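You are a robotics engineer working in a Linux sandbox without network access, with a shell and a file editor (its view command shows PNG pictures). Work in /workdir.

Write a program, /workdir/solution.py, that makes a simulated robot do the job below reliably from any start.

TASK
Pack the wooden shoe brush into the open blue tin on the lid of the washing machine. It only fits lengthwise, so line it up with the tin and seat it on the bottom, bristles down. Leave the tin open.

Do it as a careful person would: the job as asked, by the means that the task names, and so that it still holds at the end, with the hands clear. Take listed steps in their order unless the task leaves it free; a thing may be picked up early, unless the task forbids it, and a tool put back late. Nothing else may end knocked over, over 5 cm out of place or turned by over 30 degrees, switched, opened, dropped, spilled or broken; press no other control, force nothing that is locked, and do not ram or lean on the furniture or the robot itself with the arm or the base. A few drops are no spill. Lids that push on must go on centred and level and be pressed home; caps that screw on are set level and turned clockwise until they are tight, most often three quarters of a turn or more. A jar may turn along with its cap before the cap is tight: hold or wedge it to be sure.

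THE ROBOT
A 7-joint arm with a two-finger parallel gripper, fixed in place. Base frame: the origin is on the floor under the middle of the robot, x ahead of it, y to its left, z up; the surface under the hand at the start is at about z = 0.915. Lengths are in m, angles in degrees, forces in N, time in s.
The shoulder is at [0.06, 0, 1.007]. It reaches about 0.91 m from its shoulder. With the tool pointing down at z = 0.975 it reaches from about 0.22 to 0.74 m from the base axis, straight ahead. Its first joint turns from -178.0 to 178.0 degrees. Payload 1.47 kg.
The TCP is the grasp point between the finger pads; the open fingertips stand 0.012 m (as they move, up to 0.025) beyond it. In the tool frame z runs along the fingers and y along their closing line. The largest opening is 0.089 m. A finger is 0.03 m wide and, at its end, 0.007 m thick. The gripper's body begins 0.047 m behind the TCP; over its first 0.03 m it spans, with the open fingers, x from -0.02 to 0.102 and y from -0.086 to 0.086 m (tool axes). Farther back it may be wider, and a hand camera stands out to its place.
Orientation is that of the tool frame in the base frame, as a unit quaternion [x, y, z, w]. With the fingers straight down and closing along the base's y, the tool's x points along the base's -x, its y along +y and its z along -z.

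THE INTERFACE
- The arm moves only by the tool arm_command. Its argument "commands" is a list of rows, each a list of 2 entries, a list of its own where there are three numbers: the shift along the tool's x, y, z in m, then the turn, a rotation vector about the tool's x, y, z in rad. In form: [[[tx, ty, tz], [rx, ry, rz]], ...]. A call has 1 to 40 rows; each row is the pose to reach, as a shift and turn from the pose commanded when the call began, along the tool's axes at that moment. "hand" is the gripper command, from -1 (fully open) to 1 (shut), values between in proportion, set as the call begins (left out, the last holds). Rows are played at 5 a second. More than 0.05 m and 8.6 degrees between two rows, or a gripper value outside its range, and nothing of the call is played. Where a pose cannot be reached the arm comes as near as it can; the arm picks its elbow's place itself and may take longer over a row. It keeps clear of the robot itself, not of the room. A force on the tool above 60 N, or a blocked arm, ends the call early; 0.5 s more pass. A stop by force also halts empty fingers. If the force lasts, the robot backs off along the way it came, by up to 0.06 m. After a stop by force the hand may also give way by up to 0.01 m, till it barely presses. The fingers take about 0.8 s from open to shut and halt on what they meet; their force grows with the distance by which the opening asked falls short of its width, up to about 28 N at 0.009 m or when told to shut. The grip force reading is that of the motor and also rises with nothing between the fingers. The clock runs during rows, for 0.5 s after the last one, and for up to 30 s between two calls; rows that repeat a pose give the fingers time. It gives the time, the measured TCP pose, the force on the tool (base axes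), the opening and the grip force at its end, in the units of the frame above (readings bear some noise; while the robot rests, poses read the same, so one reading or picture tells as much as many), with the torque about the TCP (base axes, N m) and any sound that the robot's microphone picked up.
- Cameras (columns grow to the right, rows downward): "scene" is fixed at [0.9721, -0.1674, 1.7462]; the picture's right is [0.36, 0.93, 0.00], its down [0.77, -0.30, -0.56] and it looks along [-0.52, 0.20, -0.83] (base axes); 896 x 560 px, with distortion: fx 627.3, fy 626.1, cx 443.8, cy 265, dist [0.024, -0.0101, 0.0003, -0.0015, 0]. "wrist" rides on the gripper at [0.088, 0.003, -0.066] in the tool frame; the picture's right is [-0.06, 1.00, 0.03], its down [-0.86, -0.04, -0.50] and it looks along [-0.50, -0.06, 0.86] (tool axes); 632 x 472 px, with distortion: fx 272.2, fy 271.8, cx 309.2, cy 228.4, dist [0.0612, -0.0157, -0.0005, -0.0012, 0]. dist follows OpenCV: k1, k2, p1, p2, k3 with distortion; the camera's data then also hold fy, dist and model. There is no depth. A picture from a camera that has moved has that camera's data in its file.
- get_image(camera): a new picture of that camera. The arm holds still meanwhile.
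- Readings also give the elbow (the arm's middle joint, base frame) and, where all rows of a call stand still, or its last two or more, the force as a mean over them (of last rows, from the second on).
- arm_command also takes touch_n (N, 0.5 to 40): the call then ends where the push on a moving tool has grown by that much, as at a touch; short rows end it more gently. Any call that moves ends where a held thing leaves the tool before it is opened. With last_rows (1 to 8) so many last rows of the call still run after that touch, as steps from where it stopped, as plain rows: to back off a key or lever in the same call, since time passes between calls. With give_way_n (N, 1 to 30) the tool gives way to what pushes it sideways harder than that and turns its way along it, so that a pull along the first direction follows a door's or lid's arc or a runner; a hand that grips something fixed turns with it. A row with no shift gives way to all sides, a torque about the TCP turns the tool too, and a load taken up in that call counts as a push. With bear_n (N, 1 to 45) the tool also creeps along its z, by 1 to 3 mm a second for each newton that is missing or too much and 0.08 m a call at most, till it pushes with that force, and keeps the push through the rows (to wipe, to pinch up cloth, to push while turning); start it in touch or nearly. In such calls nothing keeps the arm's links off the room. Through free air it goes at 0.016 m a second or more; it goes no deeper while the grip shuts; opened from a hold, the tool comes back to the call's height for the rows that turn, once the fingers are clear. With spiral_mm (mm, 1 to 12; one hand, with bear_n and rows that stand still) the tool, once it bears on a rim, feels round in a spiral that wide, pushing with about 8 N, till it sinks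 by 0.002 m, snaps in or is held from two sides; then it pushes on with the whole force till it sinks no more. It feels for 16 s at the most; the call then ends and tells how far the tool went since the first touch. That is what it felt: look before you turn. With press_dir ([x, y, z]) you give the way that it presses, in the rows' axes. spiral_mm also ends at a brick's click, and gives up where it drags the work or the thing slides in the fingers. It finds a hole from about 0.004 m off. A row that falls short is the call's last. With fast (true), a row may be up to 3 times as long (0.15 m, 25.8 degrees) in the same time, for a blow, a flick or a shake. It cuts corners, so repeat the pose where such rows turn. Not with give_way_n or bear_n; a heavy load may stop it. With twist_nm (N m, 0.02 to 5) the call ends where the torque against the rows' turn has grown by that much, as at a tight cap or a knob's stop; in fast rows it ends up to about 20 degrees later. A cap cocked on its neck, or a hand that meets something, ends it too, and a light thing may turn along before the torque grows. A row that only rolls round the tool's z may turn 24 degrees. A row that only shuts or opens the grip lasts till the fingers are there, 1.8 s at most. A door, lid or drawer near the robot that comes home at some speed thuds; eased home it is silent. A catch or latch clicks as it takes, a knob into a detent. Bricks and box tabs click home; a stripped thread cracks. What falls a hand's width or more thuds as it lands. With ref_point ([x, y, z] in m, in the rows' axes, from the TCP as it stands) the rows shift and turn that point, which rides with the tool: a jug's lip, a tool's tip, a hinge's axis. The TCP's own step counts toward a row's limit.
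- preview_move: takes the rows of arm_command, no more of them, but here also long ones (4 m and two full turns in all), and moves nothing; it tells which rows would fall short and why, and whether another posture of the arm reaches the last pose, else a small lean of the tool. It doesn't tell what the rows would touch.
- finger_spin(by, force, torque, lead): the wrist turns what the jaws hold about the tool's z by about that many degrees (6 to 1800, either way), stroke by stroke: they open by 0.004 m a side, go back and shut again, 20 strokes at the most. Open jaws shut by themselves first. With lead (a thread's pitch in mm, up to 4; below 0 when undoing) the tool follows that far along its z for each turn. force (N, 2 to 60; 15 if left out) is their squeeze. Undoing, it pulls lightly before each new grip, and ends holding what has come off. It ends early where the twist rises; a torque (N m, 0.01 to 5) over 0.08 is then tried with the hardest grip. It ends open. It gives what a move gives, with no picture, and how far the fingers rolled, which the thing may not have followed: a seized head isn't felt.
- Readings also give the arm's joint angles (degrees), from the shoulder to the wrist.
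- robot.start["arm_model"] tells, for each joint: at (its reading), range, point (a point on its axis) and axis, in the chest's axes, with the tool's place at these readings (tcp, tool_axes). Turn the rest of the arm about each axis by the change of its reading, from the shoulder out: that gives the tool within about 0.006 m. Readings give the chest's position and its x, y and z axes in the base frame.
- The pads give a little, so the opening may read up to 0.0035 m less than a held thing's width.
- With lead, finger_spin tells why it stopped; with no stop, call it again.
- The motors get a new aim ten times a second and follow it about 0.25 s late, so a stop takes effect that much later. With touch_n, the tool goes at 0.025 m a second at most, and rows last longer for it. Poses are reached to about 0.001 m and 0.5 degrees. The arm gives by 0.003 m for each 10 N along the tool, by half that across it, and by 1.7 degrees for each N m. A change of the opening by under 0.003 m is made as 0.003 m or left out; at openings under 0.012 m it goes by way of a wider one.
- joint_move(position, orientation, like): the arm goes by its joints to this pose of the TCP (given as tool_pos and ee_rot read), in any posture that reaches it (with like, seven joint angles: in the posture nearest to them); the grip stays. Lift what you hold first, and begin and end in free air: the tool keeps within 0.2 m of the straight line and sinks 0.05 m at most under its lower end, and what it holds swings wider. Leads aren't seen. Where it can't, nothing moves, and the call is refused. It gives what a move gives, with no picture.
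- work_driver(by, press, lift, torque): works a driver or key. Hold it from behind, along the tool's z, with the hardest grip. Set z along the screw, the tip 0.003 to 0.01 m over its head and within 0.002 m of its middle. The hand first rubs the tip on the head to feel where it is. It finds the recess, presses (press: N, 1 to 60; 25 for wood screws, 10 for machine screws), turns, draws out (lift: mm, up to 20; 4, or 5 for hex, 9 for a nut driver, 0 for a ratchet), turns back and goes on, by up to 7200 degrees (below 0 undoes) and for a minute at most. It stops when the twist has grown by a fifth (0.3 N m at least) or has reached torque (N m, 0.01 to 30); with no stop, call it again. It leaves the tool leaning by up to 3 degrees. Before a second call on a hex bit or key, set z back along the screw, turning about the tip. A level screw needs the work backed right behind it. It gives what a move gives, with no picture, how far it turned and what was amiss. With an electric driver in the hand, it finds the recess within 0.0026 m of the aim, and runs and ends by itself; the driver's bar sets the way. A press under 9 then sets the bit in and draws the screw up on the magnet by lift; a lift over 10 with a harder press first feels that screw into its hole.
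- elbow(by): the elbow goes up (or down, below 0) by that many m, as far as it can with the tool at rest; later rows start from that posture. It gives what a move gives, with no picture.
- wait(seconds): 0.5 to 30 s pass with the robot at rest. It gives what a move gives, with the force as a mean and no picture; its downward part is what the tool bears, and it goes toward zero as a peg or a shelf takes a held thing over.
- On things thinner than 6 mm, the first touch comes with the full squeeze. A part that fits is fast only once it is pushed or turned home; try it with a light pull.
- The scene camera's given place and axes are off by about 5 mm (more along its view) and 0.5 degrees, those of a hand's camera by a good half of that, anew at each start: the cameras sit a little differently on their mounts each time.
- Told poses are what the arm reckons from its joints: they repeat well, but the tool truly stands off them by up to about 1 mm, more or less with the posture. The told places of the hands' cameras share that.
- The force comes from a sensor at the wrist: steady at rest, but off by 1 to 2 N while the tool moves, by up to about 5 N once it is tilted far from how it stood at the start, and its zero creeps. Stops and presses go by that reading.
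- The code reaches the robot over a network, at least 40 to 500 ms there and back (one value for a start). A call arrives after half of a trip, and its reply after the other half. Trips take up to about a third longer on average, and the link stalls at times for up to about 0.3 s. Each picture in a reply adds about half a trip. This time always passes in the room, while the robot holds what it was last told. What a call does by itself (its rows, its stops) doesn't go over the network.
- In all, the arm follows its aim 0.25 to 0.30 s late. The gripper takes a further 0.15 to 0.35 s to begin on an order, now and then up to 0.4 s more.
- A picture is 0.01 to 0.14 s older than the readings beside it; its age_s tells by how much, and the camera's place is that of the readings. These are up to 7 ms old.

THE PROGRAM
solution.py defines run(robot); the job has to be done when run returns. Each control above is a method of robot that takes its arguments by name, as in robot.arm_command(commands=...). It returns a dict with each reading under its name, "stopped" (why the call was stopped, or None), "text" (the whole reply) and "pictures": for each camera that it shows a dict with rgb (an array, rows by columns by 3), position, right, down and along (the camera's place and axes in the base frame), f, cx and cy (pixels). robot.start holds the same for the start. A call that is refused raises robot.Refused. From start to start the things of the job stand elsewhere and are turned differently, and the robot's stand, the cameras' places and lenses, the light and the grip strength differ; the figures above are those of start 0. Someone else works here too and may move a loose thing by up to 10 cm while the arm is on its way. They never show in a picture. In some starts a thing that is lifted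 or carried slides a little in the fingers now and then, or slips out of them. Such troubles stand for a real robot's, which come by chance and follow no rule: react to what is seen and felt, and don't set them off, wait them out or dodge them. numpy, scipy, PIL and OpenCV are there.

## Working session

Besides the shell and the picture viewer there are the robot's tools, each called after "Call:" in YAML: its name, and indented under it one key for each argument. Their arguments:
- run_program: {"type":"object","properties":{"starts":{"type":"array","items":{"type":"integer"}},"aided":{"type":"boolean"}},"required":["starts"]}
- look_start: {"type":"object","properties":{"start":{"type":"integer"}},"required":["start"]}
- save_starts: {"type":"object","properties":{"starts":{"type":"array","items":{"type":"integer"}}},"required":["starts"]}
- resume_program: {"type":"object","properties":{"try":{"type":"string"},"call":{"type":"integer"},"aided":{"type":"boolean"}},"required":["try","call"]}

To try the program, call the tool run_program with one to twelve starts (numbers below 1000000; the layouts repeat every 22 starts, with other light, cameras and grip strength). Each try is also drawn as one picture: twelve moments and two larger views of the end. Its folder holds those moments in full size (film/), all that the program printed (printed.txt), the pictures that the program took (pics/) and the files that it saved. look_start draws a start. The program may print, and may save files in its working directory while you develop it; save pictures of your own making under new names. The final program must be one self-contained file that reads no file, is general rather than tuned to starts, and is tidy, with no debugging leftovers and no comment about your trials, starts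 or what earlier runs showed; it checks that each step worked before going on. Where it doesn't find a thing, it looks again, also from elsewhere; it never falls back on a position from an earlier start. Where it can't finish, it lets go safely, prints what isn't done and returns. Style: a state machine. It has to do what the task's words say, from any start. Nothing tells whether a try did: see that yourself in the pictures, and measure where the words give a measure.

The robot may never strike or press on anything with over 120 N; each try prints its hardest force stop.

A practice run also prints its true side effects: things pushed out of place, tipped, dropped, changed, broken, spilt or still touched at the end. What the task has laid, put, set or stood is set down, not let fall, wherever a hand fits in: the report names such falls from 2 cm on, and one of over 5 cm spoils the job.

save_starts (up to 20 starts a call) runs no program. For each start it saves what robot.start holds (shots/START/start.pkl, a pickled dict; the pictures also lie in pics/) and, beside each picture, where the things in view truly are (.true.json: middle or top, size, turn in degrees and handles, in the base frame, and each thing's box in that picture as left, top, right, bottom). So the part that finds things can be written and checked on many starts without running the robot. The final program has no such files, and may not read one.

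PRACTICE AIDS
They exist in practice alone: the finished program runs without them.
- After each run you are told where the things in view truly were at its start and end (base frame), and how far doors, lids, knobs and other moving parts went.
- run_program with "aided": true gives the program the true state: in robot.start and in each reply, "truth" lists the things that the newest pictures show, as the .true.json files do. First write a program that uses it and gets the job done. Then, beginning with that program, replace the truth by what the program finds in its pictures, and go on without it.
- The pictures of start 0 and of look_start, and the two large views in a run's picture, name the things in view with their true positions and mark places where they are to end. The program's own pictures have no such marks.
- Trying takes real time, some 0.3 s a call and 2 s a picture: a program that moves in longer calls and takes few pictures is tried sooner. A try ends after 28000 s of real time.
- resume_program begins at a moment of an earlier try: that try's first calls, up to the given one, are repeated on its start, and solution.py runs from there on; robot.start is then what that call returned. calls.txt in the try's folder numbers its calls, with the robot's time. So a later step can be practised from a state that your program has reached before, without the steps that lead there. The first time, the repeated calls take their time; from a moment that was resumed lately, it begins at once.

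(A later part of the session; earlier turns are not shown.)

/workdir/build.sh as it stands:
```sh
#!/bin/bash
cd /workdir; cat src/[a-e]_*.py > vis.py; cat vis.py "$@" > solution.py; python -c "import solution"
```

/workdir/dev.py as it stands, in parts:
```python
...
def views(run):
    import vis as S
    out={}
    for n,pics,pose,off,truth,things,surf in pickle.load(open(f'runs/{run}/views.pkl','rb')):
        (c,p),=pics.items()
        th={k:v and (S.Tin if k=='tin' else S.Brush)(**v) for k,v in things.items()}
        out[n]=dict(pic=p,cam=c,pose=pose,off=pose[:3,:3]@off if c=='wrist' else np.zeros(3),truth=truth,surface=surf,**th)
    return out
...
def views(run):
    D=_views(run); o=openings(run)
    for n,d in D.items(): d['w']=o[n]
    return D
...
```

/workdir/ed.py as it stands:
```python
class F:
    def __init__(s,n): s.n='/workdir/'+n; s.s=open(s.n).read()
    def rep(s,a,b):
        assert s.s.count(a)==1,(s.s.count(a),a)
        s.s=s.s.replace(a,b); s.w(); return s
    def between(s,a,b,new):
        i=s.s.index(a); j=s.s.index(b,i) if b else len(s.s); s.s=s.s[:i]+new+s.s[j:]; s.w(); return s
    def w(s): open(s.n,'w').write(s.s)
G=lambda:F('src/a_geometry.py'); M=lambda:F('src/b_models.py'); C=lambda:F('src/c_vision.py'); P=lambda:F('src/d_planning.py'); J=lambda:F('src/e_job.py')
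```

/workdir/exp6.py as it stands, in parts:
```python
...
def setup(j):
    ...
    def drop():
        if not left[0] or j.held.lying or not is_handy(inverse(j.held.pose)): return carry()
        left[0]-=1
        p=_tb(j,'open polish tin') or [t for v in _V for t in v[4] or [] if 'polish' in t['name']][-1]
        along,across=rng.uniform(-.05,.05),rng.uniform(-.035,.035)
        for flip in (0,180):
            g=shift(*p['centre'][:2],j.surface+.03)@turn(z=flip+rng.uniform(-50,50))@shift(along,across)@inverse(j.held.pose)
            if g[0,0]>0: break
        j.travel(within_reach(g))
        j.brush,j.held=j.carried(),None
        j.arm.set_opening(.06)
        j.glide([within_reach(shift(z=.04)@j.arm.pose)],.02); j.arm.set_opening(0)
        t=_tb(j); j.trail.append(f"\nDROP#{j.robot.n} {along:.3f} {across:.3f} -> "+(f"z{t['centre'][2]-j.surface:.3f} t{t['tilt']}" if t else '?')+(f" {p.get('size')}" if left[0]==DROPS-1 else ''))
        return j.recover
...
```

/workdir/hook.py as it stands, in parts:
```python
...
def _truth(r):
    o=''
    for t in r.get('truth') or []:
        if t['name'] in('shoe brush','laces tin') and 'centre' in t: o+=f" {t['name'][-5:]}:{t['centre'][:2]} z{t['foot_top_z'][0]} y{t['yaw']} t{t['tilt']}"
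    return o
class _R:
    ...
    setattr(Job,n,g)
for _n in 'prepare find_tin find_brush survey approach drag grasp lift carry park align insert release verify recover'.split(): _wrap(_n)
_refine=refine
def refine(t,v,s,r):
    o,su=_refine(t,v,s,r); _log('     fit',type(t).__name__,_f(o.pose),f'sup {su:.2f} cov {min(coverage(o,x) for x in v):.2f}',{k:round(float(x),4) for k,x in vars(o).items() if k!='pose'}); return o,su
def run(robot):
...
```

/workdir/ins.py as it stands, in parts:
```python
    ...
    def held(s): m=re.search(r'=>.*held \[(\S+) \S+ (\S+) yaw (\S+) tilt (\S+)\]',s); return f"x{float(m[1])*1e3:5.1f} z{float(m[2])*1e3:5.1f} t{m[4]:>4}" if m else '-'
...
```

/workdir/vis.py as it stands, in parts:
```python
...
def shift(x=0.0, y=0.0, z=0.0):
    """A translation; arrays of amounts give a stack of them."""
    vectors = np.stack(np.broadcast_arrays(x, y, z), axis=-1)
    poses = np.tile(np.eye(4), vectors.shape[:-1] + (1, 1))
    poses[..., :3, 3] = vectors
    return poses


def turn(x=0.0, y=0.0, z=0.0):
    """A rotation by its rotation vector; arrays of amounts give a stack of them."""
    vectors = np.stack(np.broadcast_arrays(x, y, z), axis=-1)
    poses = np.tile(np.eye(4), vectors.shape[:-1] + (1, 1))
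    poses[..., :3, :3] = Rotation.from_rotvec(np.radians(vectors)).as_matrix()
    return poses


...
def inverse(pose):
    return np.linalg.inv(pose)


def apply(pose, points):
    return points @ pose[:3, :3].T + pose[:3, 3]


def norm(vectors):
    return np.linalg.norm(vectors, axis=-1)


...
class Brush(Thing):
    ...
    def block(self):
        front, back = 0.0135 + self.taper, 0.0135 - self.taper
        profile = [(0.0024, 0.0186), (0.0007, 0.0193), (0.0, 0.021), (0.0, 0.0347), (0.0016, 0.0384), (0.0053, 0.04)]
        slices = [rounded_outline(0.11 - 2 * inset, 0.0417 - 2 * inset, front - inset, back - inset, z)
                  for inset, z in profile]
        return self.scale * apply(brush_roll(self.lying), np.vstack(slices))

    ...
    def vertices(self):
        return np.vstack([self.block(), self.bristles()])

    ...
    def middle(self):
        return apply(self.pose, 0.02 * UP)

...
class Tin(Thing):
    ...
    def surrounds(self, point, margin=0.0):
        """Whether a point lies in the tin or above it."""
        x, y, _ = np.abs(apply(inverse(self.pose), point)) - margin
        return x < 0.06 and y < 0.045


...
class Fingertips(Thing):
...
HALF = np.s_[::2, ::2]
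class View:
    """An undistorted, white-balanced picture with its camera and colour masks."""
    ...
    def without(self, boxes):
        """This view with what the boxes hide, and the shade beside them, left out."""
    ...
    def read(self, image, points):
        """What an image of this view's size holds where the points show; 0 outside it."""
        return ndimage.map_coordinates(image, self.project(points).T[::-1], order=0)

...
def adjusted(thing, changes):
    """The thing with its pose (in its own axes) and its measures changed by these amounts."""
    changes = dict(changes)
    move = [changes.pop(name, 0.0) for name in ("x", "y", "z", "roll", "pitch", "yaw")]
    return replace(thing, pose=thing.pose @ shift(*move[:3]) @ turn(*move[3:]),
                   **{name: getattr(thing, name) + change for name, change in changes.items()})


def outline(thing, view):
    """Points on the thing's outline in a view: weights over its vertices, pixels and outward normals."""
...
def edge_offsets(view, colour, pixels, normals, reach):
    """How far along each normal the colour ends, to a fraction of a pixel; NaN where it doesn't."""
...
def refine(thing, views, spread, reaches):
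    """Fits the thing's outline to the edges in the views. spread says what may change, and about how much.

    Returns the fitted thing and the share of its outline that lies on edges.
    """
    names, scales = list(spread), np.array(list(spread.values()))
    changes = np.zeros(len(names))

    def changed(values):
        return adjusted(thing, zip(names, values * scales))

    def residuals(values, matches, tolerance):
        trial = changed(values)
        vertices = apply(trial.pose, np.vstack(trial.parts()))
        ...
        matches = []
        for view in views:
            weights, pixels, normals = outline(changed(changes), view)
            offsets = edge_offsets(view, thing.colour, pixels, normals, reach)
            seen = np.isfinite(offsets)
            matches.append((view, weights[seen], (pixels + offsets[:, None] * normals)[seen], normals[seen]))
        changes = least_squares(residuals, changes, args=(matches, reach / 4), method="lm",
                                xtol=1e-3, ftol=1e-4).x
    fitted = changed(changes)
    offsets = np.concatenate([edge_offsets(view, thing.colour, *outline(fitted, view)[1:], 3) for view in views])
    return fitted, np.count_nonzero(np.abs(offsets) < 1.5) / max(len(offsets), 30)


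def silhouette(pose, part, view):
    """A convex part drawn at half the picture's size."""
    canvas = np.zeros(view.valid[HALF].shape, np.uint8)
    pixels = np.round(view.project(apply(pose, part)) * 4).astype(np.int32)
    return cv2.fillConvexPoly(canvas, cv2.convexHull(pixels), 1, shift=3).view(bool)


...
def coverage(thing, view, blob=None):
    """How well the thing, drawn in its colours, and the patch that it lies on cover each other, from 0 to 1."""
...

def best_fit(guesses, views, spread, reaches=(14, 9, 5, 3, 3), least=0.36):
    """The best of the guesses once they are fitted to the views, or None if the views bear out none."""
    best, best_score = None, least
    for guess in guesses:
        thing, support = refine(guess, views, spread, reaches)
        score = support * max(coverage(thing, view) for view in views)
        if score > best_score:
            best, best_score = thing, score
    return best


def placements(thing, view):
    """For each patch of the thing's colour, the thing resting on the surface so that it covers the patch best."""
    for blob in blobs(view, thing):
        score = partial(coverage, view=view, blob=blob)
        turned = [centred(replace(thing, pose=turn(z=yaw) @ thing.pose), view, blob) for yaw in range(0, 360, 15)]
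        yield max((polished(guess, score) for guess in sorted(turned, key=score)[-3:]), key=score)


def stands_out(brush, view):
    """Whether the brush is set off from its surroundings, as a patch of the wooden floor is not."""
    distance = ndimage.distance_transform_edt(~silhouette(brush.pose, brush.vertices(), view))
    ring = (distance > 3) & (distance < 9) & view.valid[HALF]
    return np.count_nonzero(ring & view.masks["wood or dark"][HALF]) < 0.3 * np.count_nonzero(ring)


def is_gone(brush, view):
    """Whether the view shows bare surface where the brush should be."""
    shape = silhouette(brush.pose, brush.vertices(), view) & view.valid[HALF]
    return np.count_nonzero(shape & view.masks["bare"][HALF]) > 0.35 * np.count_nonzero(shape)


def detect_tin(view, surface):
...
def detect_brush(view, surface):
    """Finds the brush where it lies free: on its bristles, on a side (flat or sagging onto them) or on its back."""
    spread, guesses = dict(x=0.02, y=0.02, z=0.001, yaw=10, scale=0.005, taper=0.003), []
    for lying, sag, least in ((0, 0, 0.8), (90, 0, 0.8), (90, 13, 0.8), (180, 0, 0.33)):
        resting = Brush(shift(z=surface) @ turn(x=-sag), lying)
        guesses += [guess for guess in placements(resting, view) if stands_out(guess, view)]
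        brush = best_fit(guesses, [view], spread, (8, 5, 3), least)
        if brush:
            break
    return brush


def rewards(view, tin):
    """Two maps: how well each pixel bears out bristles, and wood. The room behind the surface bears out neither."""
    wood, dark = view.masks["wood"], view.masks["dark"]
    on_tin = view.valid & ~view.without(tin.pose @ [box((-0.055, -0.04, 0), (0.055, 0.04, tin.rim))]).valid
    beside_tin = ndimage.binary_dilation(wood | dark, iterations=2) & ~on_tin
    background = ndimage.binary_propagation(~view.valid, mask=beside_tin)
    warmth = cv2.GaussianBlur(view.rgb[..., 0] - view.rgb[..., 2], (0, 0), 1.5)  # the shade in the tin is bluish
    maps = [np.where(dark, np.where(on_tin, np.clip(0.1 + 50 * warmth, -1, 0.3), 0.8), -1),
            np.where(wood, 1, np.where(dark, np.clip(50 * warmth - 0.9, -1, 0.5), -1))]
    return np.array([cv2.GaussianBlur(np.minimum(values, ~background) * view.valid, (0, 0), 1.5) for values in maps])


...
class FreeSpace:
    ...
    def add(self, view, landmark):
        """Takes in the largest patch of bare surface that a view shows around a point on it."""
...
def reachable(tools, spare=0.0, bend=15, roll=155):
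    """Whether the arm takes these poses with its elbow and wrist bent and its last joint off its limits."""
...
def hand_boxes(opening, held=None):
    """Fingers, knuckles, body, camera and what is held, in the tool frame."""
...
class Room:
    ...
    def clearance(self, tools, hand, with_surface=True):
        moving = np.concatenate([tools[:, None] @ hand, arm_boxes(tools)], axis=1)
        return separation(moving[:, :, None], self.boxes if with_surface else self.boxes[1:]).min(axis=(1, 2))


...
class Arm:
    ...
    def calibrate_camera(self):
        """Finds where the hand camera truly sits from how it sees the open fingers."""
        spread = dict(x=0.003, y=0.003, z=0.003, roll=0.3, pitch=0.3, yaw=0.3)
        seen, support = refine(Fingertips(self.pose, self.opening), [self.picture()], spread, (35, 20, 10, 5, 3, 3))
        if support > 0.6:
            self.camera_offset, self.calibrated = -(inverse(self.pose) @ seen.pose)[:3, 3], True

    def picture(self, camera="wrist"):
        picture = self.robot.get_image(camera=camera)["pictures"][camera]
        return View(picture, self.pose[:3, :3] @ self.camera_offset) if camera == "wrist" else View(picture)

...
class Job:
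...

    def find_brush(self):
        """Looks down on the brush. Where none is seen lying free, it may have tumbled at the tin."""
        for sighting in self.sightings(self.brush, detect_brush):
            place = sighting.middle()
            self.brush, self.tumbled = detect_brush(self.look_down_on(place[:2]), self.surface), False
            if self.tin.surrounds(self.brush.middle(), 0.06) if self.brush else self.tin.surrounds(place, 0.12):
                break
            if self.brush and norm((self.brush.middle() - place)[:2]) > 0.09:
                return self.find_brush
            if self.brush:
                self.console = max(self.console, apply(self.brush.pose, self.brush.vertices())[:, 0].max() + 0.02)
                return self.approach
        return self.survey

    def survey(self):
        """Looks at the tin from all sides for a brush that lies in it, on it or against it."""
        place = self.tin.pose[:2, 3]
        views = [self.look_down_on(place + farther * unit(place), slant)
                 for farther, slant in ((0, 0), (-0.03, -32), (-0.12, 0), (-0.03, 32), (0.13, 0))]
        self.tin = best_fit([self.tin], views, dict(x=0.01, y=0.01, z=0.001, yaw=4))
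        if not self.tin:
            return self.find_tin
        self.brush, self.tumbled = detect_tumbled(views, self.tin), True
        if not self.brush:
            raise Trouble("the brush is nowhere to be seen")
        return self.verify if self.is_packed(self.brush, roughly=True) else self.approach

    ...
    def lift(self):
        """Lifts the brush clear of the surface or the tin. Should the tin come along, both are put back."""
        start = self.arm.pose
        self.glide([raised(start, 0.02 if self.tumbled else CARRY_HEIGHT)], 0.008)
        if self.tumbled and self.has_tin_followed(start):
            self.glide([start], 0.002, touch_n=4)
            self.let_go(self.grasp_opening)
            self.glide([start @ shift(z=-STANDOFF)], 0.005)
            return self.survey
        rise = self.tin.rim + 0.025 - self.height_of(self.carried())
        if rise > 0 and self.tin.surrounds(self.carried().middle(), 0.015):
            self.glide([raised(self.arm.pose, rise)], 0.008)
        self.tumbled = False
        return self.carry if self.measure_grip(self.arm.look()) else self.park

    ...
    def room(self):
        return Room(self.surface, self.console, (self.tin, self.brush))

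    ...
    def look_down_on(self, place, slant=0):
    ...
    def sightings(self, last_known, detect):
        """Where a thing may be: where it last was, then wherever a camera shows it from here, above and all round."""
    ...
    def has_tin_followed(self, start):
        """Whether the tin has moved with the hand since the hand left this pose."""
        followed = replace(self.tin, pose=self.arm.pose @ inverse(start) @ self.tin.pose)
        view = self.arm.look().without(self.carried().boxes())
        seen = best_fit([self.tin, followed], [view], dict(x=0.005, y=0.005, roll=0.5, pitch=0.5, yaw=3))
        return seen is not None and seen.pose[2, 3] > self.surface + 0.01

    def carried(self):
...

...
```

```bash
cd /workdir && f() { grep -v "Tin\|hand': -1\|=> \|Fingert" | sed 's/ F \[[^]]*\]//; s/ j \[[^]]*\]//; s/, .scale.*//; s/ s tin:[^b]*//; s/yaw /y/; s/tilt /t/; s/^ *//' | tr -d "'" | awk '!s[$0]++' | cut -c1-120; }; awk '/STATE find_brush/{n++} n==2' runs/027_start6/log.txt | f | head -30; echo; awk '/STATE find_brush/{n++} n==2' runs/027_start9/log.txt | f | head -34; grep -A14 "STATE survey" runs/027_start9/log.txt | grep "=>" | head -4 | cut -c1-140
```

```text
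STATE find_brush
31 t50 8r  [0.6580 -0.0324 1.1414 y-2.8 t29.8] w 0.0887   brush:[0.719, -0.034] z0.949 y-158.0 t0
32 pic wrist  brush:[0.719, -0.034] z0.949 y-158.0 t0
fit Brush [0.7214 -0.0322 0.9322 y-156.8 t0.0] sup 0.44 cov 0.92 {lying: 0.0
fit Brush [0.7225 -0.0300 0.9317 y-156.8 t0.0] sup 0.45 cov 0.48 {lying: 90.0
fit Brush [0.7202 -0.0279 0.9337 y-156.8 t13.0] sup 0.43 cov 0.60 {lying: 90.0
fit Brush [0.7187 -0.0247 0.9317 y-135.3 t0.0] sup 0.18 cov 0.14 {lying: 180.0
fit Brush [0.5559 0.0493 0.9316 y-88.3 t0.0] sup 0.34 cov 0.00 {lying: 180.0
fit Brush [0.5682 0.2788 0.9316 y90.0 t0.0] sup 0.00 cov 0.14 {lying: 180.0
STATE approach
33 t54 6r  [0.7158 -0.0344 1.0399 y23.0 t4.8] w 0.0887   brush:[0.719, -0.034] z0.949 y-158.0 t0
35 pic wrist  brush:[0.719, -0.034] z0.949 y-158.0 t0
fit Brush [0.7151 -0.0338 0.9323 y-157.2 t0.0] sup 0.47 cov 0.85 {lying: 0.0
36 t57 1r  [0.7089 -0.0357 1.0404 y23.0 t4.9] w 0.0887   brush:[0.719, -0.034] z0.949 y-158.0 t0
38 pic wrist  brush:[0.719, -0.034] z0.949 y-158.0 t0
fit Brush [0.7179 -0.0383 0.9324 y-157.3 t0.0] sup 0.47 cov 0.86 {lying: 0.0
STATE grasp
39 t63 16r {touch_n: 4} [0.7170 -0.0396 0.9808 y23.0 t4.9] w 0.0887   brush:[0.719, -0.034] z0.949 y-158.0 t0
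40 pic wrist  brush:[0.719, -0.034] z0.949 y-158.0 t0
fit Brush [0.7159 -0.0385 0.9331 y-153.0 t0.0] sup 0.22 cov 0.84 {lying: 0.0
41 t66 7r  [0.7112 -0.0399 1.0412 y22.6 t5.2] w 0.0887   brush:[0.719, -0.034] z0.949 y-158.0 t0

STATE find_brush
38 t52 2r  [0.6013 -0.2107 1.1411 y-21.4 t29.8] w 0.0884   brush:[0.644, -0.233] z0.929 y133.0 t13
39 pic wrist  brush:[0.644, -0.233] z0.929 y133.0 t13
fit Brush [0.6414 -0.2338 0.9306 y135.1 t0.0] sup 0.68 cov 0.95 {lying: 0.0
fit Brush [0.6439 -0.2334 0.9302 y-34.2 t13.0] sup 0.16 cov 0.62 {lying: 90.0
fit Brush [0.5620 -0.3447 0.9300 y-84.6 t0.0] sup 0.11 cov 0.49 {lying: 180.0
fit Brush [0.4136 -0.1405 0.9300 y88.4 t0.0] sup 0.62 cov 0.30 {lying: 180.0
fit Brush [0.3570 -0.2746 0.9300 y178.0 t0.0] sup 0.00 cov 0.55 {lying: 180.0
STATE survey
40 t54 4r  [0.5514 -0.2889 1.1394 y-30.3 t30.1] w 0.0884   brush:[0.644, -0.233] z0.929 y133.0 t13
41 pic wrist  brush:[0.644, -0.233] z0.929 y133.0 t13
42 t57 5r  [0.5853 -0.1921 1.1481 y-14.7 t42.6] w 0.0884   brush:[0.644, -0.233] z0.929 y133.0 t13
43 pic wrist  brush:[0.644, -0.233] z0.929 y133.0 t13
44 t59 5r  [0.4487 -0.2427 1.1407 y-32.0 t30.1] w 0.0884   brush:[0.644, -0.233] z0.929 y133.0 t13
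45 pic wrist  brush:[0.644, -0.233] z0.929 y133.0 t13
46 t61 4r  [0.5211 -0.2951 1.1790 y-33.1 t30.0] w 0.0884   brush:[0.644, -0.233] z0.929 y133.0 t13
47 pic wrist  brush:[0.644, -0.233] z0.929 y133.0 t13
48 t64 5r  [0.6643 -0.2933 1.1415 y-26.1 t30.2] w 0.0884   brush:[0.644, -0.233] z0.929 y133.0 t13
49 pic wrist  brush:[0.644, -0.233] z0.929 y133.0 t13
STATE approach
50 t72 6r  [0.5986 -0.2186 1.0364 y-68.1 t26.8] w 0.0884   brush:[0.644, -0.233] z0.929 y133.0 t13
52 pic wrist  brush:[0.644, -0.233] z0.929 y133.0 t13
STATE grasp
53 t78 15r {touch_n: 4} [0.6267 -0.2239 0.9829 y-68.7 t27.2] w 0.0884   brush:[0.644, -0.233] z0.929 y133.0 t13
54 pic wrist  brush:[0.644, -0.233] z0.929 y133.0 t13
55 t81 2r {hand: 1.0} [0.6264 -0.2242 0.9829 y-68.7 t27.2] w 0.0422   brush:[0.644, -0.236] z0.929 y117.0 t22
STATE lift
56 t83 3r  [0.6263 -0.2242 1.0029 y-68.7 t27.3] w 0.0307 stopped in row 3: the held thing left the tool; the commanded p
57 t83 2r {hand: 1.0} [0.6263 -0.2240 1.0028 y-68.7 t27.3] w 0.0 stopped in row 2: the held thing left the tool; the com
EXC Slipped()
STATE recover
58 t86 12r {touch_n: 8} [0.6269 -0.2242 1.0598 y-68.8 t27.3] w 0.0   brush:[0.653, -0.231] z0.927 y92.0 t77
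STATE find_tin
59 t89 6r  [0.5516 -0.2898 1.1405 y-30.5 t29.8] w 0.0   brush:[0.653, -0.231] z0.927 y92.0 t77
  => tin [0.6038 -0.3327 0.9298 yaw -83.1 tilt 0.0]  brush [0.6514 -0.2279 0.9392 yaw -42.6 tilt 20.9] 0 
  => tin [0.5950 -0.3387 0.9290 yaw -76.6 tilt 0.0]  brush [0.6467 -0.2328 0.9311 yaw -86.2 tilt 16.5] 90 
  => tin [0.5947 -0.3389 0.9295 yaw -76.6 tilt 0.0]  brush [0.6529 -0.2391 0.9320 yaw 114.7 tilt 17.8] -90 
  => tin [0.5946 -0.3388 0.9294 yaw -76.7 tilt 0.0]  brush [0.6522 -0.2376 0.9317 yaw -63.9 tilt 17.2] 90 
```

```bash
cd /workdir && cp -r src old/src_1640 && cat > /tmp/e.py <<'EOF'
from ed import *
C().rep('''    """Fits the thing's outline to the edges in the views. spread says what may change, and about how much.

    Returns the fitted thing and the share of its outline that lies on edges.
    """
''','''    """Fits the thing's outline to the edges in the views. spread says what may change, and about how much."""
''').rep('''    fitted = changed(changes)
    offsets = np.concatenate([edge_offsets(view, thing.colour, *outline(fitted, view)[1:], 3) for view in views])
    return fitted, np.count_nonzero(np.abs(offsets) < 1.5) / max(len(offsets), 30)
''','''    return changed(changes)


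def support(thing, views):
    """The share of the thing's outline that lies on edges."""
    offsets = np.concatenate([edge_offsets(view, thing.colour, *outline(thing, view)[1:], 3) for view in views])
    return np.count_nonzero(np.abs(offsets) < 1.5) / max(len(offsets), 30)
''').between('def best_fit','def placements','''def likeness(thing, views):
    return support(thing, views) * max(coverage(thing, view) for view in views)


def best_fit(guesses, views, spread, reaches=(14, 9, 5, 3, 3), least=0.36):
    """The best of the guesses once they are fitted to the views, or None if the views bear out none."""
    fits = [refine(guess, views, spread, reaches) for guess in guesses]
    scores = [likeness(fit, views) for fit in fits]
    return fits[np.argmax(scores)] if max(scores, default=0) > least else None


''')
J().rep('''        seen, support = refine(Fingertips(self.pose, self.opening), [self.picture()], spread, (35, 20, 10, 5, 3, 3))
        if support > 0.6:
''','''        views = [self.picture()]
        seen = refine(Fingertips(self.pose, self.opening), views, spread, (35, 20, 10, 5, 3, 3))
        if support(seen, views) > 0.6:
''')
h=F('hook.py'); h.rep("o,su=_refine(t,v,s,r);","o=_refine(t,v,s,r); su=support(o,v);").rep("return o,su","return o").rep("survey approach","survey inspect approach")
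EOF
PYTHONPATH=.:$PYTHONPATH python /tmp/e.py && ./build.sh hook.py && cat > t14.py <<'EOF'
# all candidates in find_brush pictures: ring share against likeness, true and false
from vis import *
import vis,pickle,glob,sys,re
from multiprocessing import Pool
def ring(brush,view):
    distance = ndimage.distance_transform_edt(~silhouette(brush.pose, brush.vertices(), view))
    r = (distance > 3) & (distance < 9) & view.valid[HALF]
    return np.count_nonzero(r & view.masks["wood or dark"][HALF])/max(1,np.count_nonzero(r))
def one(r):
    V=pickle.load(open(r+'/views.pkl','rb')); st={}; cur=None; out=[]
    for l in open(r+'/log.txt'):
        if l.startswith('STATE'): cur=l.split()[1]
        m=re.match(r'\s+(\d+) pic',l)
        if m: st[int(m.group(1))]=cur
    V=[v for v in V if st.get(v[0])in('find_brush','find_tin','prepare') and v[4] is not None][:22]
    for v in V:
        cam=list(v[1])[0]; view=View(v[1]['wrist'],v[2][:3,:3]@v[3]).without(v[2]@hand_boxes(.089)[:6]) if cam=='wrist' else View(v[1][cam])
        t=[t for t in v[4] if t['name']=='shoe brush' and 'centre' in t]
        for ly in (0,90,180):
            for g in placements(Brush(shift(z=v[6]),ly),view):
                f=refine(g,[view],dict(x=0.02, y=0.02, z=0.001, yaw=10, scale=0.005, taper=0.003),(8,5,3)); L=likeness(f,[view])
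                if L>.25: out.append((bool(t) and norm(f.middle()[:2]-t[0]['centre'][:2])<.05,ly,round(L,2),round(ring(g,view),2),r[5:],v[0],cam,f.middle()[:2].round(2).tolist()))
    return out
with Pool(2) as p: R=sum(p.map(one,sorted(r[:-10] for r in glob.glob('runs/02[17]*/views.pkl')+glob.glob('runs/01[5689]*/views.pkl'))),[])
pickle.dump(R,open('/tmp/R.pkl','wb'))
print(len(R))
for x in sorted(R,key=lambda x:-x[3]):
    if x[0] and x[3]>.2 and x[4].startswith('027') and x[2]>.33: print(*x)
print(Counter((x[1],min(int(x[3]*10),6)) for x in R if not x[0] and x[2]>.33))
EOF
time python t14.py 2>&1 | tail -30
```

```text
python3.13: can't open file '/workdir/t14.py': [Errno 2] No such file or directoryTraceback (most recent call last):
  File "<string>", line 1, in <module>
    import solution
  File "/workdir/solution.py", line 1429, in <module>
    for _n in 'prepare find_tin find_brush survey inspect approach drag grasp lift carry park align insert release verify recover'.split(): _wrap(_n)
                                                                                                                                            ~~~~~^^^^
  File "/workdir/solution.py", line 1421, in _wrap
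    f=getattr(Job,n)
AttributeError: type object 'Job' has no attribute 'inspect'. Did you mean: 'insert'?

real	0m0.024s
user	0m0.014s
sys	0m0.010s
```

```bash
cd /workdir && ./build.sh && cat > t14.py <<'EOF'
# all candidates in find_brush pictures: ring share against likeness, true and false
from vis import *
import vis,pickle,glob,sys,re
from multiprocessing import Pool
def ring(brush,view):
    distance = ndimage.distance_transform_edt(~silhouette(brush.pose, brush.vertices(), view))
    r = (distance > 3) & (distance < 9) & view.valid[HALF]
    return np.count_nonzero(r & view.masks["wood or dark"][HALF])/max(1,np.count_nonzero(r))
def one(r):
    V=pickle.load(open(r+'/views.pkl','rb')); st={}; cur=None; out=[]
    for l in open(r+'/log.txt'):
        if l.startswith('STATE'): cur=l.split()[1]
        m=re.match(r'\s+(\d+) pic',l)
        if m: st[int(m.group(1))]=cur
    V=[v for v in V if st.get(v[0])in('find_brush','find_tin','prepare') and v[4] is not None]; V=V[-24:]
    for v in V:
        cam=list(v[1])[0]; view=View(v[1]['wrist'],v[2][:3,:3]@v[3]).without(v[2]@hand_boxes(.089)[:6]) if cam=='wrist' else View(v[1][cam])
        t=[t for t in v[4] if t['name']=='shoe brush' and 'centre' in t]
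        for ly in (0,90,180):
            for g in placements(Brush(shift(z=v[6]),ly),view):
                f=refine(g,[view],dict(x=0.02, y=0.02, z=0.001, yaw=10, scale=0.005, taper=0.003),(8,5,3)); L=likeness(f,[view])
                if L>.25: out.append((bool(t) and norm(f.middle()[:2]-t[0]['centre'][:2])<.05,ly,round(L,2),round(ring(g,view),2),r[5:],v[0],cam,f.middle()[:2].round(2).tolist()))
    return out
with Pool(2) as p: R=sum(p.map(one,sorted(r[:-10] for r in glob.glob('runs/02[17]*/views.pkl')+glob.glob('runs/01[5689]*/views.pkl'))),[])
pickle.dump(R,open('/tmp/R.pkl','wb'))
print(len(R))
for x in sorted(R,key=lambda x:-x[3]):
    if x[0] and x[3]>.2 and x[4].startswith('027') and x[2]>.3 and not x[1]: print(*x)
print(Counter((x[1],min(int(x[3]*10),6)) for x in R if not x[0] and x[2]>.33))
EOF
time python t14.py 2>&1 | tail -30
```

```text
361
True 0 0.47 0.31 027_start9 371 wrist [0.72, -0.21]
True 0 0.39 0.31 027_start9 378 wrist [0.72, -0.21]
True 0 0.65 0.26 027_start9 37 wrist [0.64, -0.23]
True 0 0.64 0.22 027_start11 87 wrist [0.62, -0.22]
True 0 0.48 0.21 027_start9 33 wrist [0.64, -0.24]
True 0 0.6 0.21 027_start9 35 wrist [0.64, -0.23]
True 0 0.46 0.21 027_start9 369 wrist [0.73, -0.2]
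Counter({(90, 0): 25, (0, 0): 21, (180, 0): 12, (0, 6): 9, (90, 6): 9, (180, 1): 4, (0, 3): 4, (0, 1): 3, (90, 3): 2, (90, 1): 2, (0, 5): 2, (90, 5): 2, (180, 2): 2, (0, 4): 1, (90, 4): 1, (0, 2): 1})
real	2m17.758s
user	3m58.034s
sys	0m0.831s
```

```bash
cd /workdir && python - <<'EOF'
import pickle
R=pickle.load(open('/tmp/R.pkl','rb')); seen=set()
for x in sorted(R,key=lambda x:-x[2]):
    k=(x[4],round(x[7][0]*20),round(x[7][1]*20))
    if not x[0] and x[2]>.33 and k not in seen: seen.add(k); print(*x[1:])
EOF
grep -v "Tin\|hand': -1\|=> \|Fingert" runs/027_start11/log.txt | awk '/^   8[6-9] |^   9[0-9] /{p=1} p' | sed 's/ F \[[^]]*\]//; s/ j \[[^]]*\]//; s/, .scale.*//; s/ s tin:.*//; s/ brush:.*//; s/yaw /y/; s/tilt /t/; s/^ *//' | tr -d "'" | awk '!/^fit/ || ($9*$11>.3 && !s[$0]++)' | cut -c1-100 | head -24
```

```text
90 0.81 0.0 027_start11 97 wrist [0.36, -0.22]
90 0.8 0.0 027_start11 105 wrist [0.36, -0.23]
90 0.7 0.56 019_start16 23 wrist [0.36, -0.07]
0 0.69 0.39 027_start11 63 wrist [0.36, -0.1]
90 0.65 0.65 019_start16 20 wrist [0.36, 0.11]
0 0.63 0.64 027_start11 65 wrist [0.36, 0.01]
90 0.59 0.54 019_start16 17 wrist [0.36, 0.32]
90 0.55 0.03 021_start2 91 wrist [0.41, -0.23]
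90 0.54 0.0 018_start20 38 wrist [0.82, -0.19]
90 0.53 0.06 021_start2 75 wrist [0.41, -0.13]
0 0.5 0.01 015_start10 15 wrist [0.85, -0.14]
90 0.5 0.65 021_start12 86 wrist [0.41, -0.02]
90 0.5 0.04 021_start2 39 wrist [0.41, -0.22]
180 0.48 0.02 019_start16 6 scene [0.62, 0.44]
180 0.47 0.03 018_start20 93 wrist [0.45, 0.08]
0 0.46 0.01 021_start12 6 wrist [0.83, -0.17]
0 0.46 0.01 027_start6 8 wrist [0.76, -0.02]
0 0.45 0.0 021_start12 86 wrist [0.83, -0.18]
180 0.44 0.01 018_start20 42 scene [0.48, -0.52]
90 0.43 0.0 016_start10 9 wrist [0.85, -0.16]
90 0.42 0.7 015_start10 46 wrist [0.39, 0.09]
90 0.42 0.43 018_start20 52 wrist [0.34, -0.05]
0 0.42 0.02 021_start2 93 wrist [0.42, -0.12]
180 0.41 0.22 021_start2 59 wrist [0.43, 0.01]
90 0.4 0.72 021_start12 136 wrist [0.39, 0.11]
0 0.39 0.28 019_start16 64 wrist [0.37, -0.12]
180 0.39 0.11 021_start2 27 wrist [0.44, 0.11]
0 0.39 0.71 027_start9 329 wrist [0.42, -0.04]
90 0.38 0.36 015_start10 2 scene [0.65, -0.15]
90 0.38 0.67 016_start10 81 wrist [0.39, 0.14]
0 0.37 0.73 015_start10 17 wrist [0.6, -0.05]
0 0.36 0.0 018_start20 38 wrist [0.83, -0.16]
90 0.34 0.13 018_start20 93 wrist [0.43, -0.16]
86 t171 5r  [0.4283 -0.1214 1.1343 y-17.9 t29.9] w 0.0888  
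87 pic wrist 
STATE find_brush
88 t174 5r  [0.5538 -0.1984 1.1339 y-22.0 t29.8] w 0.0888  
89 pic wrist 
fit Brush [0.6209 -0.2176 0.9238 y-168.4 t0.0] sup 0.38 cov 0.89 {lying: 0.0
fit Brush [0.3693 -0.2264 0.9233 y-90.5 t0.0] sup 0.85 cov 0.75 {lying: 0.0
fit Brush [0.3592 -0.2246 0.9233 y89.6 t0.0] sup 0.82 cov 0.94 {lying: 90.0
fit Brush [0.3628 -0.2270 0.9237 y92.2 t13.0] sup 0.88 cov 0.94 {lying: 90.0
STATE find_brush
90 t179 7r  [0.3618 -0.2294 1.1310 y-37.4 t30.0] w 0.0888  
91 pic wrist 
fit Brush [0.6275 -0.2161 0.9235 y-168.8 t0.0] sup 0.48 cov 0.89 {lying: 0.0
STATE find_brush
92 t183 8r  [0.5728 -0.1949 1.1324 y-20.8 t29.7] w 0.0888  
93 pic wrist 
fit Brush [0.6192 -0.2168 0.9238 y9.8 t0.0] sup 0.43 cov 0.88 {lying: 0.0
fit Brush [0.3713 -0.2288 0.9233 y-90.5 t0.0] sup 0.87 cov 0.70 {lying: 0.0
fit Brush [0.3601 -0.2274 0.9233 y89.5 t0.0] sup 0.87 cov 0.91 {lying: 90.0
fit Brush [0.3621 -0.2266 0.9211 y92.4 t13.0] sup 0.87 cov 0.90 {lying: 90.0
fit Brush [0.3599 -0.2184 0.9233 y89.6 t0.0] sup 0.87 cov 0.63 {lying: 180.0
STATE find_brush
94 t188 8r  [0.3617 -0.2292 1.1329 y-36.8 t30.3] w 0.0888  
95 pic wrist 
```

```bash
cd /workdir && cat > /tmp/q.py <<'EOF'
from vis import *
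import pickle
from multiprocessing import Pool
R=pickle.load(open('/tmp/R.pkl','rb')); seen=set(); J=[]
for x in sorted(R,key=lambda x:-x[2]):
    k=(x[4],round(x[7][0]*10),round(x[7][1]*10),x[0],x[6])
    if x[2]>(.6 if x[0] else .33) and k not in seen and x[1]!=180: seen.add(k); J.append(x)
def one(x):
    v={v[0]:v for v in pickle.load(open(f'runs/{x[4]}/views.pkl','rb'))}[x[5]]; cam=x[6]
    view=View(v[1]['wrist'],v[2][:3,:3]@v[3]).without(v[2]@hand_boxes(.089)[:6]) if cam=='wrist' else View(v[1][cam])
    g=min(placements(Brush(shift(z=v[6]),x[1]),view),key=lambda g:norm(g.middle()[:2]-x[7]))
    s=silhouette(g.pose,g.block(),view); m=s&view.masks['wood'][HALF]; c=np.median(view.rgb[HALF][m],axis=0)
    vis_=view.read(view.valid,apply(g.pose,g.vertices())).mean()
    return f"{'T' if x[0] else 'F'} {x[4][4:]} {x[6][0]} {x[7]} L{x[2]} r{c[0]:.2f} g/r{c[1]/c[0]:.2f} h{(c[1]-c[2])/(c[0]-c[2]):.2f} vis{vis_:.2f}"
with Pool(2) as p: O=sorted(p.map(one,J))
print('\n'.join(o for o in O if o[0]=='F')); print('\n'.join([o for o in O if o[0]=='T'][::3]))
V={v[0]:v for v in pickle.load(open('runs/027_start11/views.pkl','rb'))}
cv2.imwrite('m.png',np.asarray(V[89][1]['wrist']['rgb'])[...,::-1])
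EOF
PYTHONPATH=.:$PYTHONPATH python /tmp/q.py
```

```text
F start10 s [0.65, -0.15] L0.38 r0.49 g/r0.80 h0.54 vis1.00
F start10 w [0.39, 0.09] L0.42 r0.27 g/r0.79 h0.41 vis0.50
F start10 w [0.39, 0.14] L0.38 r0.27 g/r0.79 h0.39 vis0.50
F start10 w [0.6, -0.05] L0.37 r0.66 g/r0.81 h0.54 vis0.51
F start10 w [0.85, -0.14] L0.5 r0.19 g/r0.60 h0.28 vis0.48
F start10 w [0.85, -0.16] L0.43 r0.23 g/r0.69 h0.29 vis0.50
F start11 w [0.34, 0.01] L0.37 r0.50 g/r0.79 h0.55 vis0.54
F start11 w [0.36, -0.1] L0.69 r0.38 g/r0.82 h0.59 vis0.53
F start11 w [0.36, -0.22] L0.81 r0.25 g/r0.50 h0.38 vis0.04
F start11 w [0.36, 0.01] L0.63 r0.38 g/r0.81 h0.58 vis0.57
F start12 w [0.39, 0.11] L0.4 r0.37 g/r0.84 h0.51 vis0.50
F start12 w [0.41, -0.02] L0.5 r0.44 g/r0.84 h0.48 vis0.80
F start12 w [0.83, -0.17] L0.46 r0.18 g/r0.63 h0.35 vis0.50
F start16 w [0.36, -0.07] L0.7 r0.41 g/r0.84 h0.63 vis0.69
F start16 w [0.36, 0.11] L0.65 r0.34 g/r0.84 h0.63 vis0.50
F start16 w [0.36, 0.32] L0.59 r0.42 g/r0.84 h0.61 vis1.00
F start2 w [0.41, -0.13] L0.53 r0.32 g/r0.68 h0.27 vis0.34
F start2 w [0.41, -0.23] L0.55 r0.31 g/r0.65 h0.27 vis0.35
F start20 w [0.34, -0.05] L0.42 r0.22 g/r0.44 h0.28 vis0.56
F start20 w [0.35, -0.06] L0.34 r0.22 g/r0.44 h0.28 vis0.47
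F start20 w [0.43, -0.16] L0.34 r0.25 g/r0.63 h0.30 vis0.00
F start20 w [0.82, -0.19] L0.54 r0.19 g/r0.66 h0.37 vis0.30
F start6 w [0.76, -0.02] L0.46 r0.20 g/r0.65 h0.28 vis0.44
F start9 w [0.42, -0.04] L0.39 r0.32 g/r0.84 h0.50 vis0.50
T start10 w [0.53, -0.0] L0.88 r0.75 g/r0.80 h0.53 vis1.00
T start11 w [0.62, -0.22] L0.64 r0.74 g/r0.78 h0.46 vis0.50
T start12 s [0.7, 0.16] L0.92 r0.82 g/r0.86 h0.68 vis1.00
T start12 w [0.7, 0.16] L0.96 r0.68 g/r0.80 h0.60 vis1.00
T start2 w [0.69, 0.01] L0.93 r0.67 g/r0.80 h0.55 vis1.00
T start4 s [0.68, 0.11] L0.88 r0.64 g/r0.79 h0.55 vis1.00
T start6 s [0.72, 0.16] L0.92 r0.83 g/r0.83 h0.63 vis1.00
T start9 s [0.52, -0.05] L0.93 r0.86 g/r0.80 h0.61 vis1.00
```

```bash
cd /workdir && cat > /tmp/q.py <<'EOF'
from vis import *
import pickle,glob,re
from multiprocessing import Pool
def one(r):
    V=pickle.load(open(r+'/views.pkl','rb')); st={}; cur=None; out=[]
    for l in open(r+'/log.txt'):
        if l.startswith('STATE'): cur=l.split()[1]
        m=re.match(r'\s+(\d+) pic wrist',l)
        if m: st[int(m.group(1))]=cur
    for i,v in enumerate(V[:-1]):
        nx=V[i+1]
        if st.get(v[0])=='find_brush' and st.get(nx[0])=='approach':
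            view=View(v[1]['wrist'],v[2][:3,:3]@v[3]).without(v[2]@hand_boxes(.089)[:6]); g=Brush(**nx[5]['brush'])
            s=silhouette(g.pose,g.block(),view); m=s&view.masks['wood'][HALF]; red=view.rgb[HALF][...,0]
            out.append((g.lying,np.median(red[m]) if m.any() else 0,(m&(red>.45)).sum()/s.sum(),likeness(g,[view]),r[5:],v[0]))
    return out
with Pool(2) as p: R=sum(p.map(one,sorted(r[:-10] for r in glob.glob('runs/02[0-6]*/views.pkl'))),[])
for ly in (0,90,180):
    A=np.array([x[1:4] for x in R if abs(x[0])==ly]); print(ly,len(A)); print(np.percentile(A,[0,3,10,50,100],axis=0).T.round(2))
EOF
PYTHONPATH=.:$PYTHONPATH python /tmp/q.py
```

```text
0 110
[[0.45 0.5  0.56 0.66 0.82]
 [0.44 0.84 0.88 0.94 0.98]
 [0.64 0.74 0.85 0.94 0.98]]
90 18
[[0.53 0.54 0.65 0.78 0.9 ]
 [0.71 0.72 0.75 0.89 0.96]
 [0.44 0.44 0.46 0.83 0.93]]
180 5
[[0.21 0.24 0.32 0.52 0.56]
 [0.   0.01 0.04 0.11 0.16]
 [0.45 0.47 0.52 0.65 0.77]]
```

```bash
cd /workdir && cat > /tmp/e.py <<'EOF'
from ed import *
C().between('def stands_out','def is_gone','''def stands_out(brush, view):
    """Whether the brush is set off from its surroundings and of light wood, as a patch of the floor is not."""
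    shape = silhouette(brush.pose, brush.vertices(), view)
    distance = ndimage.distance_transform_edt(~shape)
    ring = (distance > 3) & (distance < 9) & view.valid[HALF]
    crowding = np.count_nonzero(ring & view.masks["wood or dark"][HALF]) / max(np.count_nonzero(ring), 1)
    if brush.lying == 180:
        return crowding < 0.42 and view.read(view.valid, apply(brush.pose, brush.vertices())).mean() > 0.6
    lightness = view.rgb[HALF][shape & view.masks["wood"][HALF], 0]
    return crowding < 0.42 and np.count_nonzero(lightness > max(0.35, crowding + 0.1)) > len(lightness) / 2


''').rep('(180, 0, 0.33)','(180, 0, 0.3)').rep('''def rewards(view, tin):''','''def fit_propped(brush, views):
    """The brush as several views show it: as it rests on the surface or, if that fits clearly better, propped up."""
    reaches = (25, 14, 9, 5, 3, 3)
    flat = refine(brush, views, dict(x=0.01, y=0.01, z=0.001, yaw=5), reaches)
    guesses = [adjusted(flat, dict(z=0.007, roll=roll)) for roll in (0, 20, -20)]
    spread = dict(x=0.01, y=0.01, z=0.01, roll=10, pitch=10, yaw=5, taper=0.003)
    return best_fit(guesses, views, spread, reaches, likeness(flat, views) + 0.1) or flat


def rewards(view, tin):''')
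J().between('    def find_brush','    def survey','''    def find_brush(self):
        """Looks down on the brush. Where none is seen lying free, it may have tumbled at the tin."""
        for sighting in self.sightings(self.brush, detect_brush):
            place = sighting.middle()
            view = self.look_down_on(place[:2])
            self.brush = detect_brush(view, self.surface)
            if self.tin.surrounds(self.brush.middle()) if self.brush else self.tin.surrounds(place, 0.12):
                break
            if self.brush and norm((self.brush.middle() - place)[:2]) > 0.09:
                return self.find_brush
            if self.brush:
                self.console = max(self.console, apply(self.brush.pose, self.brush.vertices())[:, 0].max() + 0.02)
                self.tumbled = self.tin.surrounds(self.brush.middle(), 0.06)
                return self.inspect if self.tumbled or likeness(self.brush, [view]) < 0.75 else self.approach
        return self.survey

    def inspect(self):
        """Looks from three sides at a brush that may not be lying flat."""
        views = [self.look_down_on(self.brush.middle()[:2], slant) for slant in (0, -20, 20)]
        self.brush = fit_propped(self.brush, views)
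        return self.survey if self.tumbled and likeness(self.brush, views) < 0.7 else self.approach

''').rep('''        if self.tumbled and self.has_tin_followed(start):''','''        if self.tin.surrounds(self.carried().middle(), 0.03) and self.has_tin_followed(start):''')
F('exp6.py').rep('''        along,across=rng.uniform(-.05,.05),rng.uniform(-.035,.035)
        for flip in (0,180):
            g=shift(*p['centre'][:2],j.surface+.03)@turn(z=flip+rng.uniform(-50,50))@shift(along,across)@inverse(j.held.pose)
            if g[0,0]>0: break
''','''        for _ in range(500):
            along,across=rng.uniform(-.07,.07),rng.uniform(-.045,.045)
            g=shift(*p['centre'][:2],j.surface+rng.uniform(.025,.05))@turn(z=rng.uniform(0,360))@shift(along,across)@inverse(j.held.pose)
            if g[0,0]>.3 and reachable(g[None])[0] and j.room().clearance(g[None],hand_boxes(.06,j.held))[0]>.015: break
''')
EOF
PYTHONPATH=.:$PYTHONPATH python /tmp/e.py && ./build.sh hook.py exp6.py
```

```text
(no output)
```

Call:
run_program:
  starts: [11,6,9]
  aided: true

```text
start 11: the program ran to its end; ended at 693 s after 350 calls; force stops 0; side effects: shoe brush on the floor; picture: runs/028_start11/film.png
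truly, at the start (base frame, m): shoe brush middle [0.741, 0.078, 0.944], turned -141.0 degrees; laces tin lid middle [0.487, -0.148, 1.031], turned to 110.0 degrees (shut 0.0, open 110.0); lint bin lid middle [0.163, -0.522, 1.19], turned to -0.0 degrees (shut 0.0, open 88.0); laces tin middle [0.485, -0.21, 0.954], turned -2.0 degrees; open polish tin middle [0.62, -0.218, 0.931], turned 0.0 degrees
truly, at the end (base frame, m): laces tin top [0.485, -0.21, 0.926], turned -2.0 degrees; laces tin lid middle [0.487, -0.148, 1.031], turned to 110.0 degrees (shut 0.0, open 110.0); laces tin middle [0.485, -0.21, 0.954], turned -2.0 degrees; open polish tin middle [0.611, -0.208, 0.931], turned 2.0 degrees; washer lid middle [0.644, -0.118, 0.919], turned to -0.0 degrees (shut 0.0, open 100.0)
truly, parts that move: laces tin lid turns from 0 (shut) to 110 (open) degrees: 110 at the start, 110 to 110 on the way, 110 at the end; lint bin lid turns from 0 (shut) to 88 (open) degrees: -0 at the start, -0 to -0 on the way, -0 at the end; washer lid turns from 0 (shut) to 100 (open) degrees: -0 at the start, -0 to -0 on the way, -0 at the end; washer load size knob turns from 0 (shut) to 120 (open) degrees: 60 at the start, 60 to 60 on the way, 60 at the end; washer cycle dial turns from 0 (shut) to 275 (open) degrees: 0 at the start, 0 to 0 on the way, 0 at the end; washer start button slides from 0 (shut) to 4 (open) mm: -0 at the start, -0 to -0 on the way, -0 at the end; dryer timer dial turns from 0 (shut) to 280 (open) degrees: -0 at the start, -0 to -0 on the way, -0 at the end; washer temperature knob turns from 0 (shut) to 120 (open) degrees: 0 at the start, 0 to 0 on the way, 0 at the end
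Not done: the brush is not known to be seated in the tin, because the brush is nowhere to be seen.
T B A G L R T B inspect A G L C park !Slipped R T B A G B A G L C park !Slipped R T B A G L C park B A G L 
DROP#122 -0.044 0.018 -> z0.031 t12 R T B inspect A G L 
DROP#151 -0.037 0.018 -> z0.031 t90 R T B inspect A G L C park B A G L !Slipped R T B A G L 
DROP#216 -0.015 0.029 -> z0.021 t180 R T B inspect A G L C park !Slipped R T B S !Trouble R T B S !Trouble R T B S !Trouble t=692

start 6: the program ran to its end; ended at 400 s after 231 calls; force stops 0; side effects: none; picture: runs/028_start6/film.png
truly, at the start (base frame, m): shoe brush middle [0.723, 0.155, 0.954], turned -152.0 degrees; laces tin top [0.528, 0.054, 0.936], turned 92.0 degrees; laces tin lid middle [0.466, 0.052, 1.041], turned to 110.0 degrees (shut 0.0, open 110.0); laces tin middle [0.528, 0.054, 0.964], turned 92.0 degrees; washer lid middle [0.65, -0.043, 0.929], turned to -0.0 degrees (shut 0.0, open 100.0)
truly, at the end (base frame, m): shoe brush middle [0.525, 0.054, 0.958], turned 92.0 degrees; laces tin top [0.529, 0.054, 0.936], turned 92.0 degrees; laces tin lid middle [0.467, 0.052, 1.041], turned to 110.0 degrees (shut 0.0, open 110.0); laces tin middle [0.529, 0.054, 0.964], turned 92.0 degrees; washer lid middle [0.65, -0.043, 0.929], turned to -0.0 degrees (shut 0.0, open 100.0); open polish tin middle [0.745, -0.018, 0.941], turned 1.0 degrees
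truly, parts that move: laces tin lid turns from 0 (shut) to 110 (open) degrees: 110 at the start, 110 to 110 on the way, 110 at the end; washer lid turns from 0 (shut) to 100 (open) degrees: -0 at the start, -0 to -0 on the way, -0 at the end; washer temperature knob turns from 0 (shut) to 120 (open) degrees: 0 at the start, 0 to 0 on the way, 0 at the end; washer load size knob turns from 0 (shut) to 120 (open) degrees: 60 at the start, 60 to 60 on the way, 60 at the end; washer cycle dial turns from 0 (shut) to 275 (open) degrees: 0 at the start, 0 to 0 on the way, 0 at the end; washer start button slides from 0 (shut) to 4 (open) mm: -0 at the start, -0 to -0 on the way, -0 at the end
Done: the brush lies in the open tin, bristles down.
T B A G B A G L R T B A G L 
DROP#51 -0.065 -0.027 -> z0.023 t0 R T B A G L 
DROP#73 0.060 -0.037 -> z0.023 t0 R T B A G L 
DROP#95 0.012 0.029 -> z0.023 t90 R T B A G L C park B A G L 
DROP#137 -0.057 -0.015 -> z0.023 t77 R T B A G B A G L C park B A G L C !Slipped R T B A G L C park B A G L C align insert release verify t=399

start 9: the program ran to its end; ended at 527 s after 313 calls; force stops 0; side effects: none; picture: runs/028_start9/film.png
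truly, at the start (base frame, m): shoe brush middle [0.515, -0.053, 0.951], turned 117.0 degrees; laces tin top [0.572, -0.228, 0.933], turned -44.0 degrees; lint bin lid middle [0.212, -0.521, 1.197], turned to -0.0 degrees (shut 0.0, open 88.0)
truly, at the end (base frame, m): shoe brush middle [0.562, -0.224, 0.955], turned 139.0 degrees; laces tin top [0.56, -0.225, 0.933], turned -41.0 degrees; laces tin lid middle [0.599, -0.181, 1.039], turned to 105.9 degrees (shut 0.0, open 110.0); laces tin middle [0.56, -0.225, 0.961], turned -41.0 degrees; open polish tin middle [0.702, -0.235, 0.938], turned -2.0 degrees; washer lid middle [0.708, -0.136, 0.925], turned to -0.0 degrees (shut 0.0, open 100.0); lint bin lid middle [0.212, -0.521, 1.197], turned to -0.0 degrees (shut 0.0, open 88.0)
truly, parts that move: lint bin lid turns from 0 (shut) to 88 (open) degrees: -0 at the start, -0 to -0 on the way, -0 at the end; laces tin lid turns from 0 (shut) to 110 (open) degrees: 110 at the start, 92.6 to 110 on the way, 105.9 at the end; washer lid turns from 0 (shut) to 100 (open) degrees: -0 at the start, -0 to -0 on the way, -0 at the end
Done: the brush lies in the open tin, bristles down.
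T B A G B B A G L C park !Slipped R T B A G L 
DROP#55 0.064 -0.001 -> z0.022 t90 [0.072, 0.072, 0.014] R T B inspect A G L C park B A G L 
DROP#105 0.014 0.035 -> z0.022 t90 R T B inspect A G L C park !Slipped R T B A G L C park B A G L 
DROP#184 0.064 0.034 -> z0.021 t0 R T B A G L 
DROP#209 -0.025 0.012 -> z0.034 t0 R T B inspect A G L 
DROP#241 0.066 0.012 -> z0.022 t77 R T B A G L C park B A G L C park B A G L C align insert release verify t=527
```

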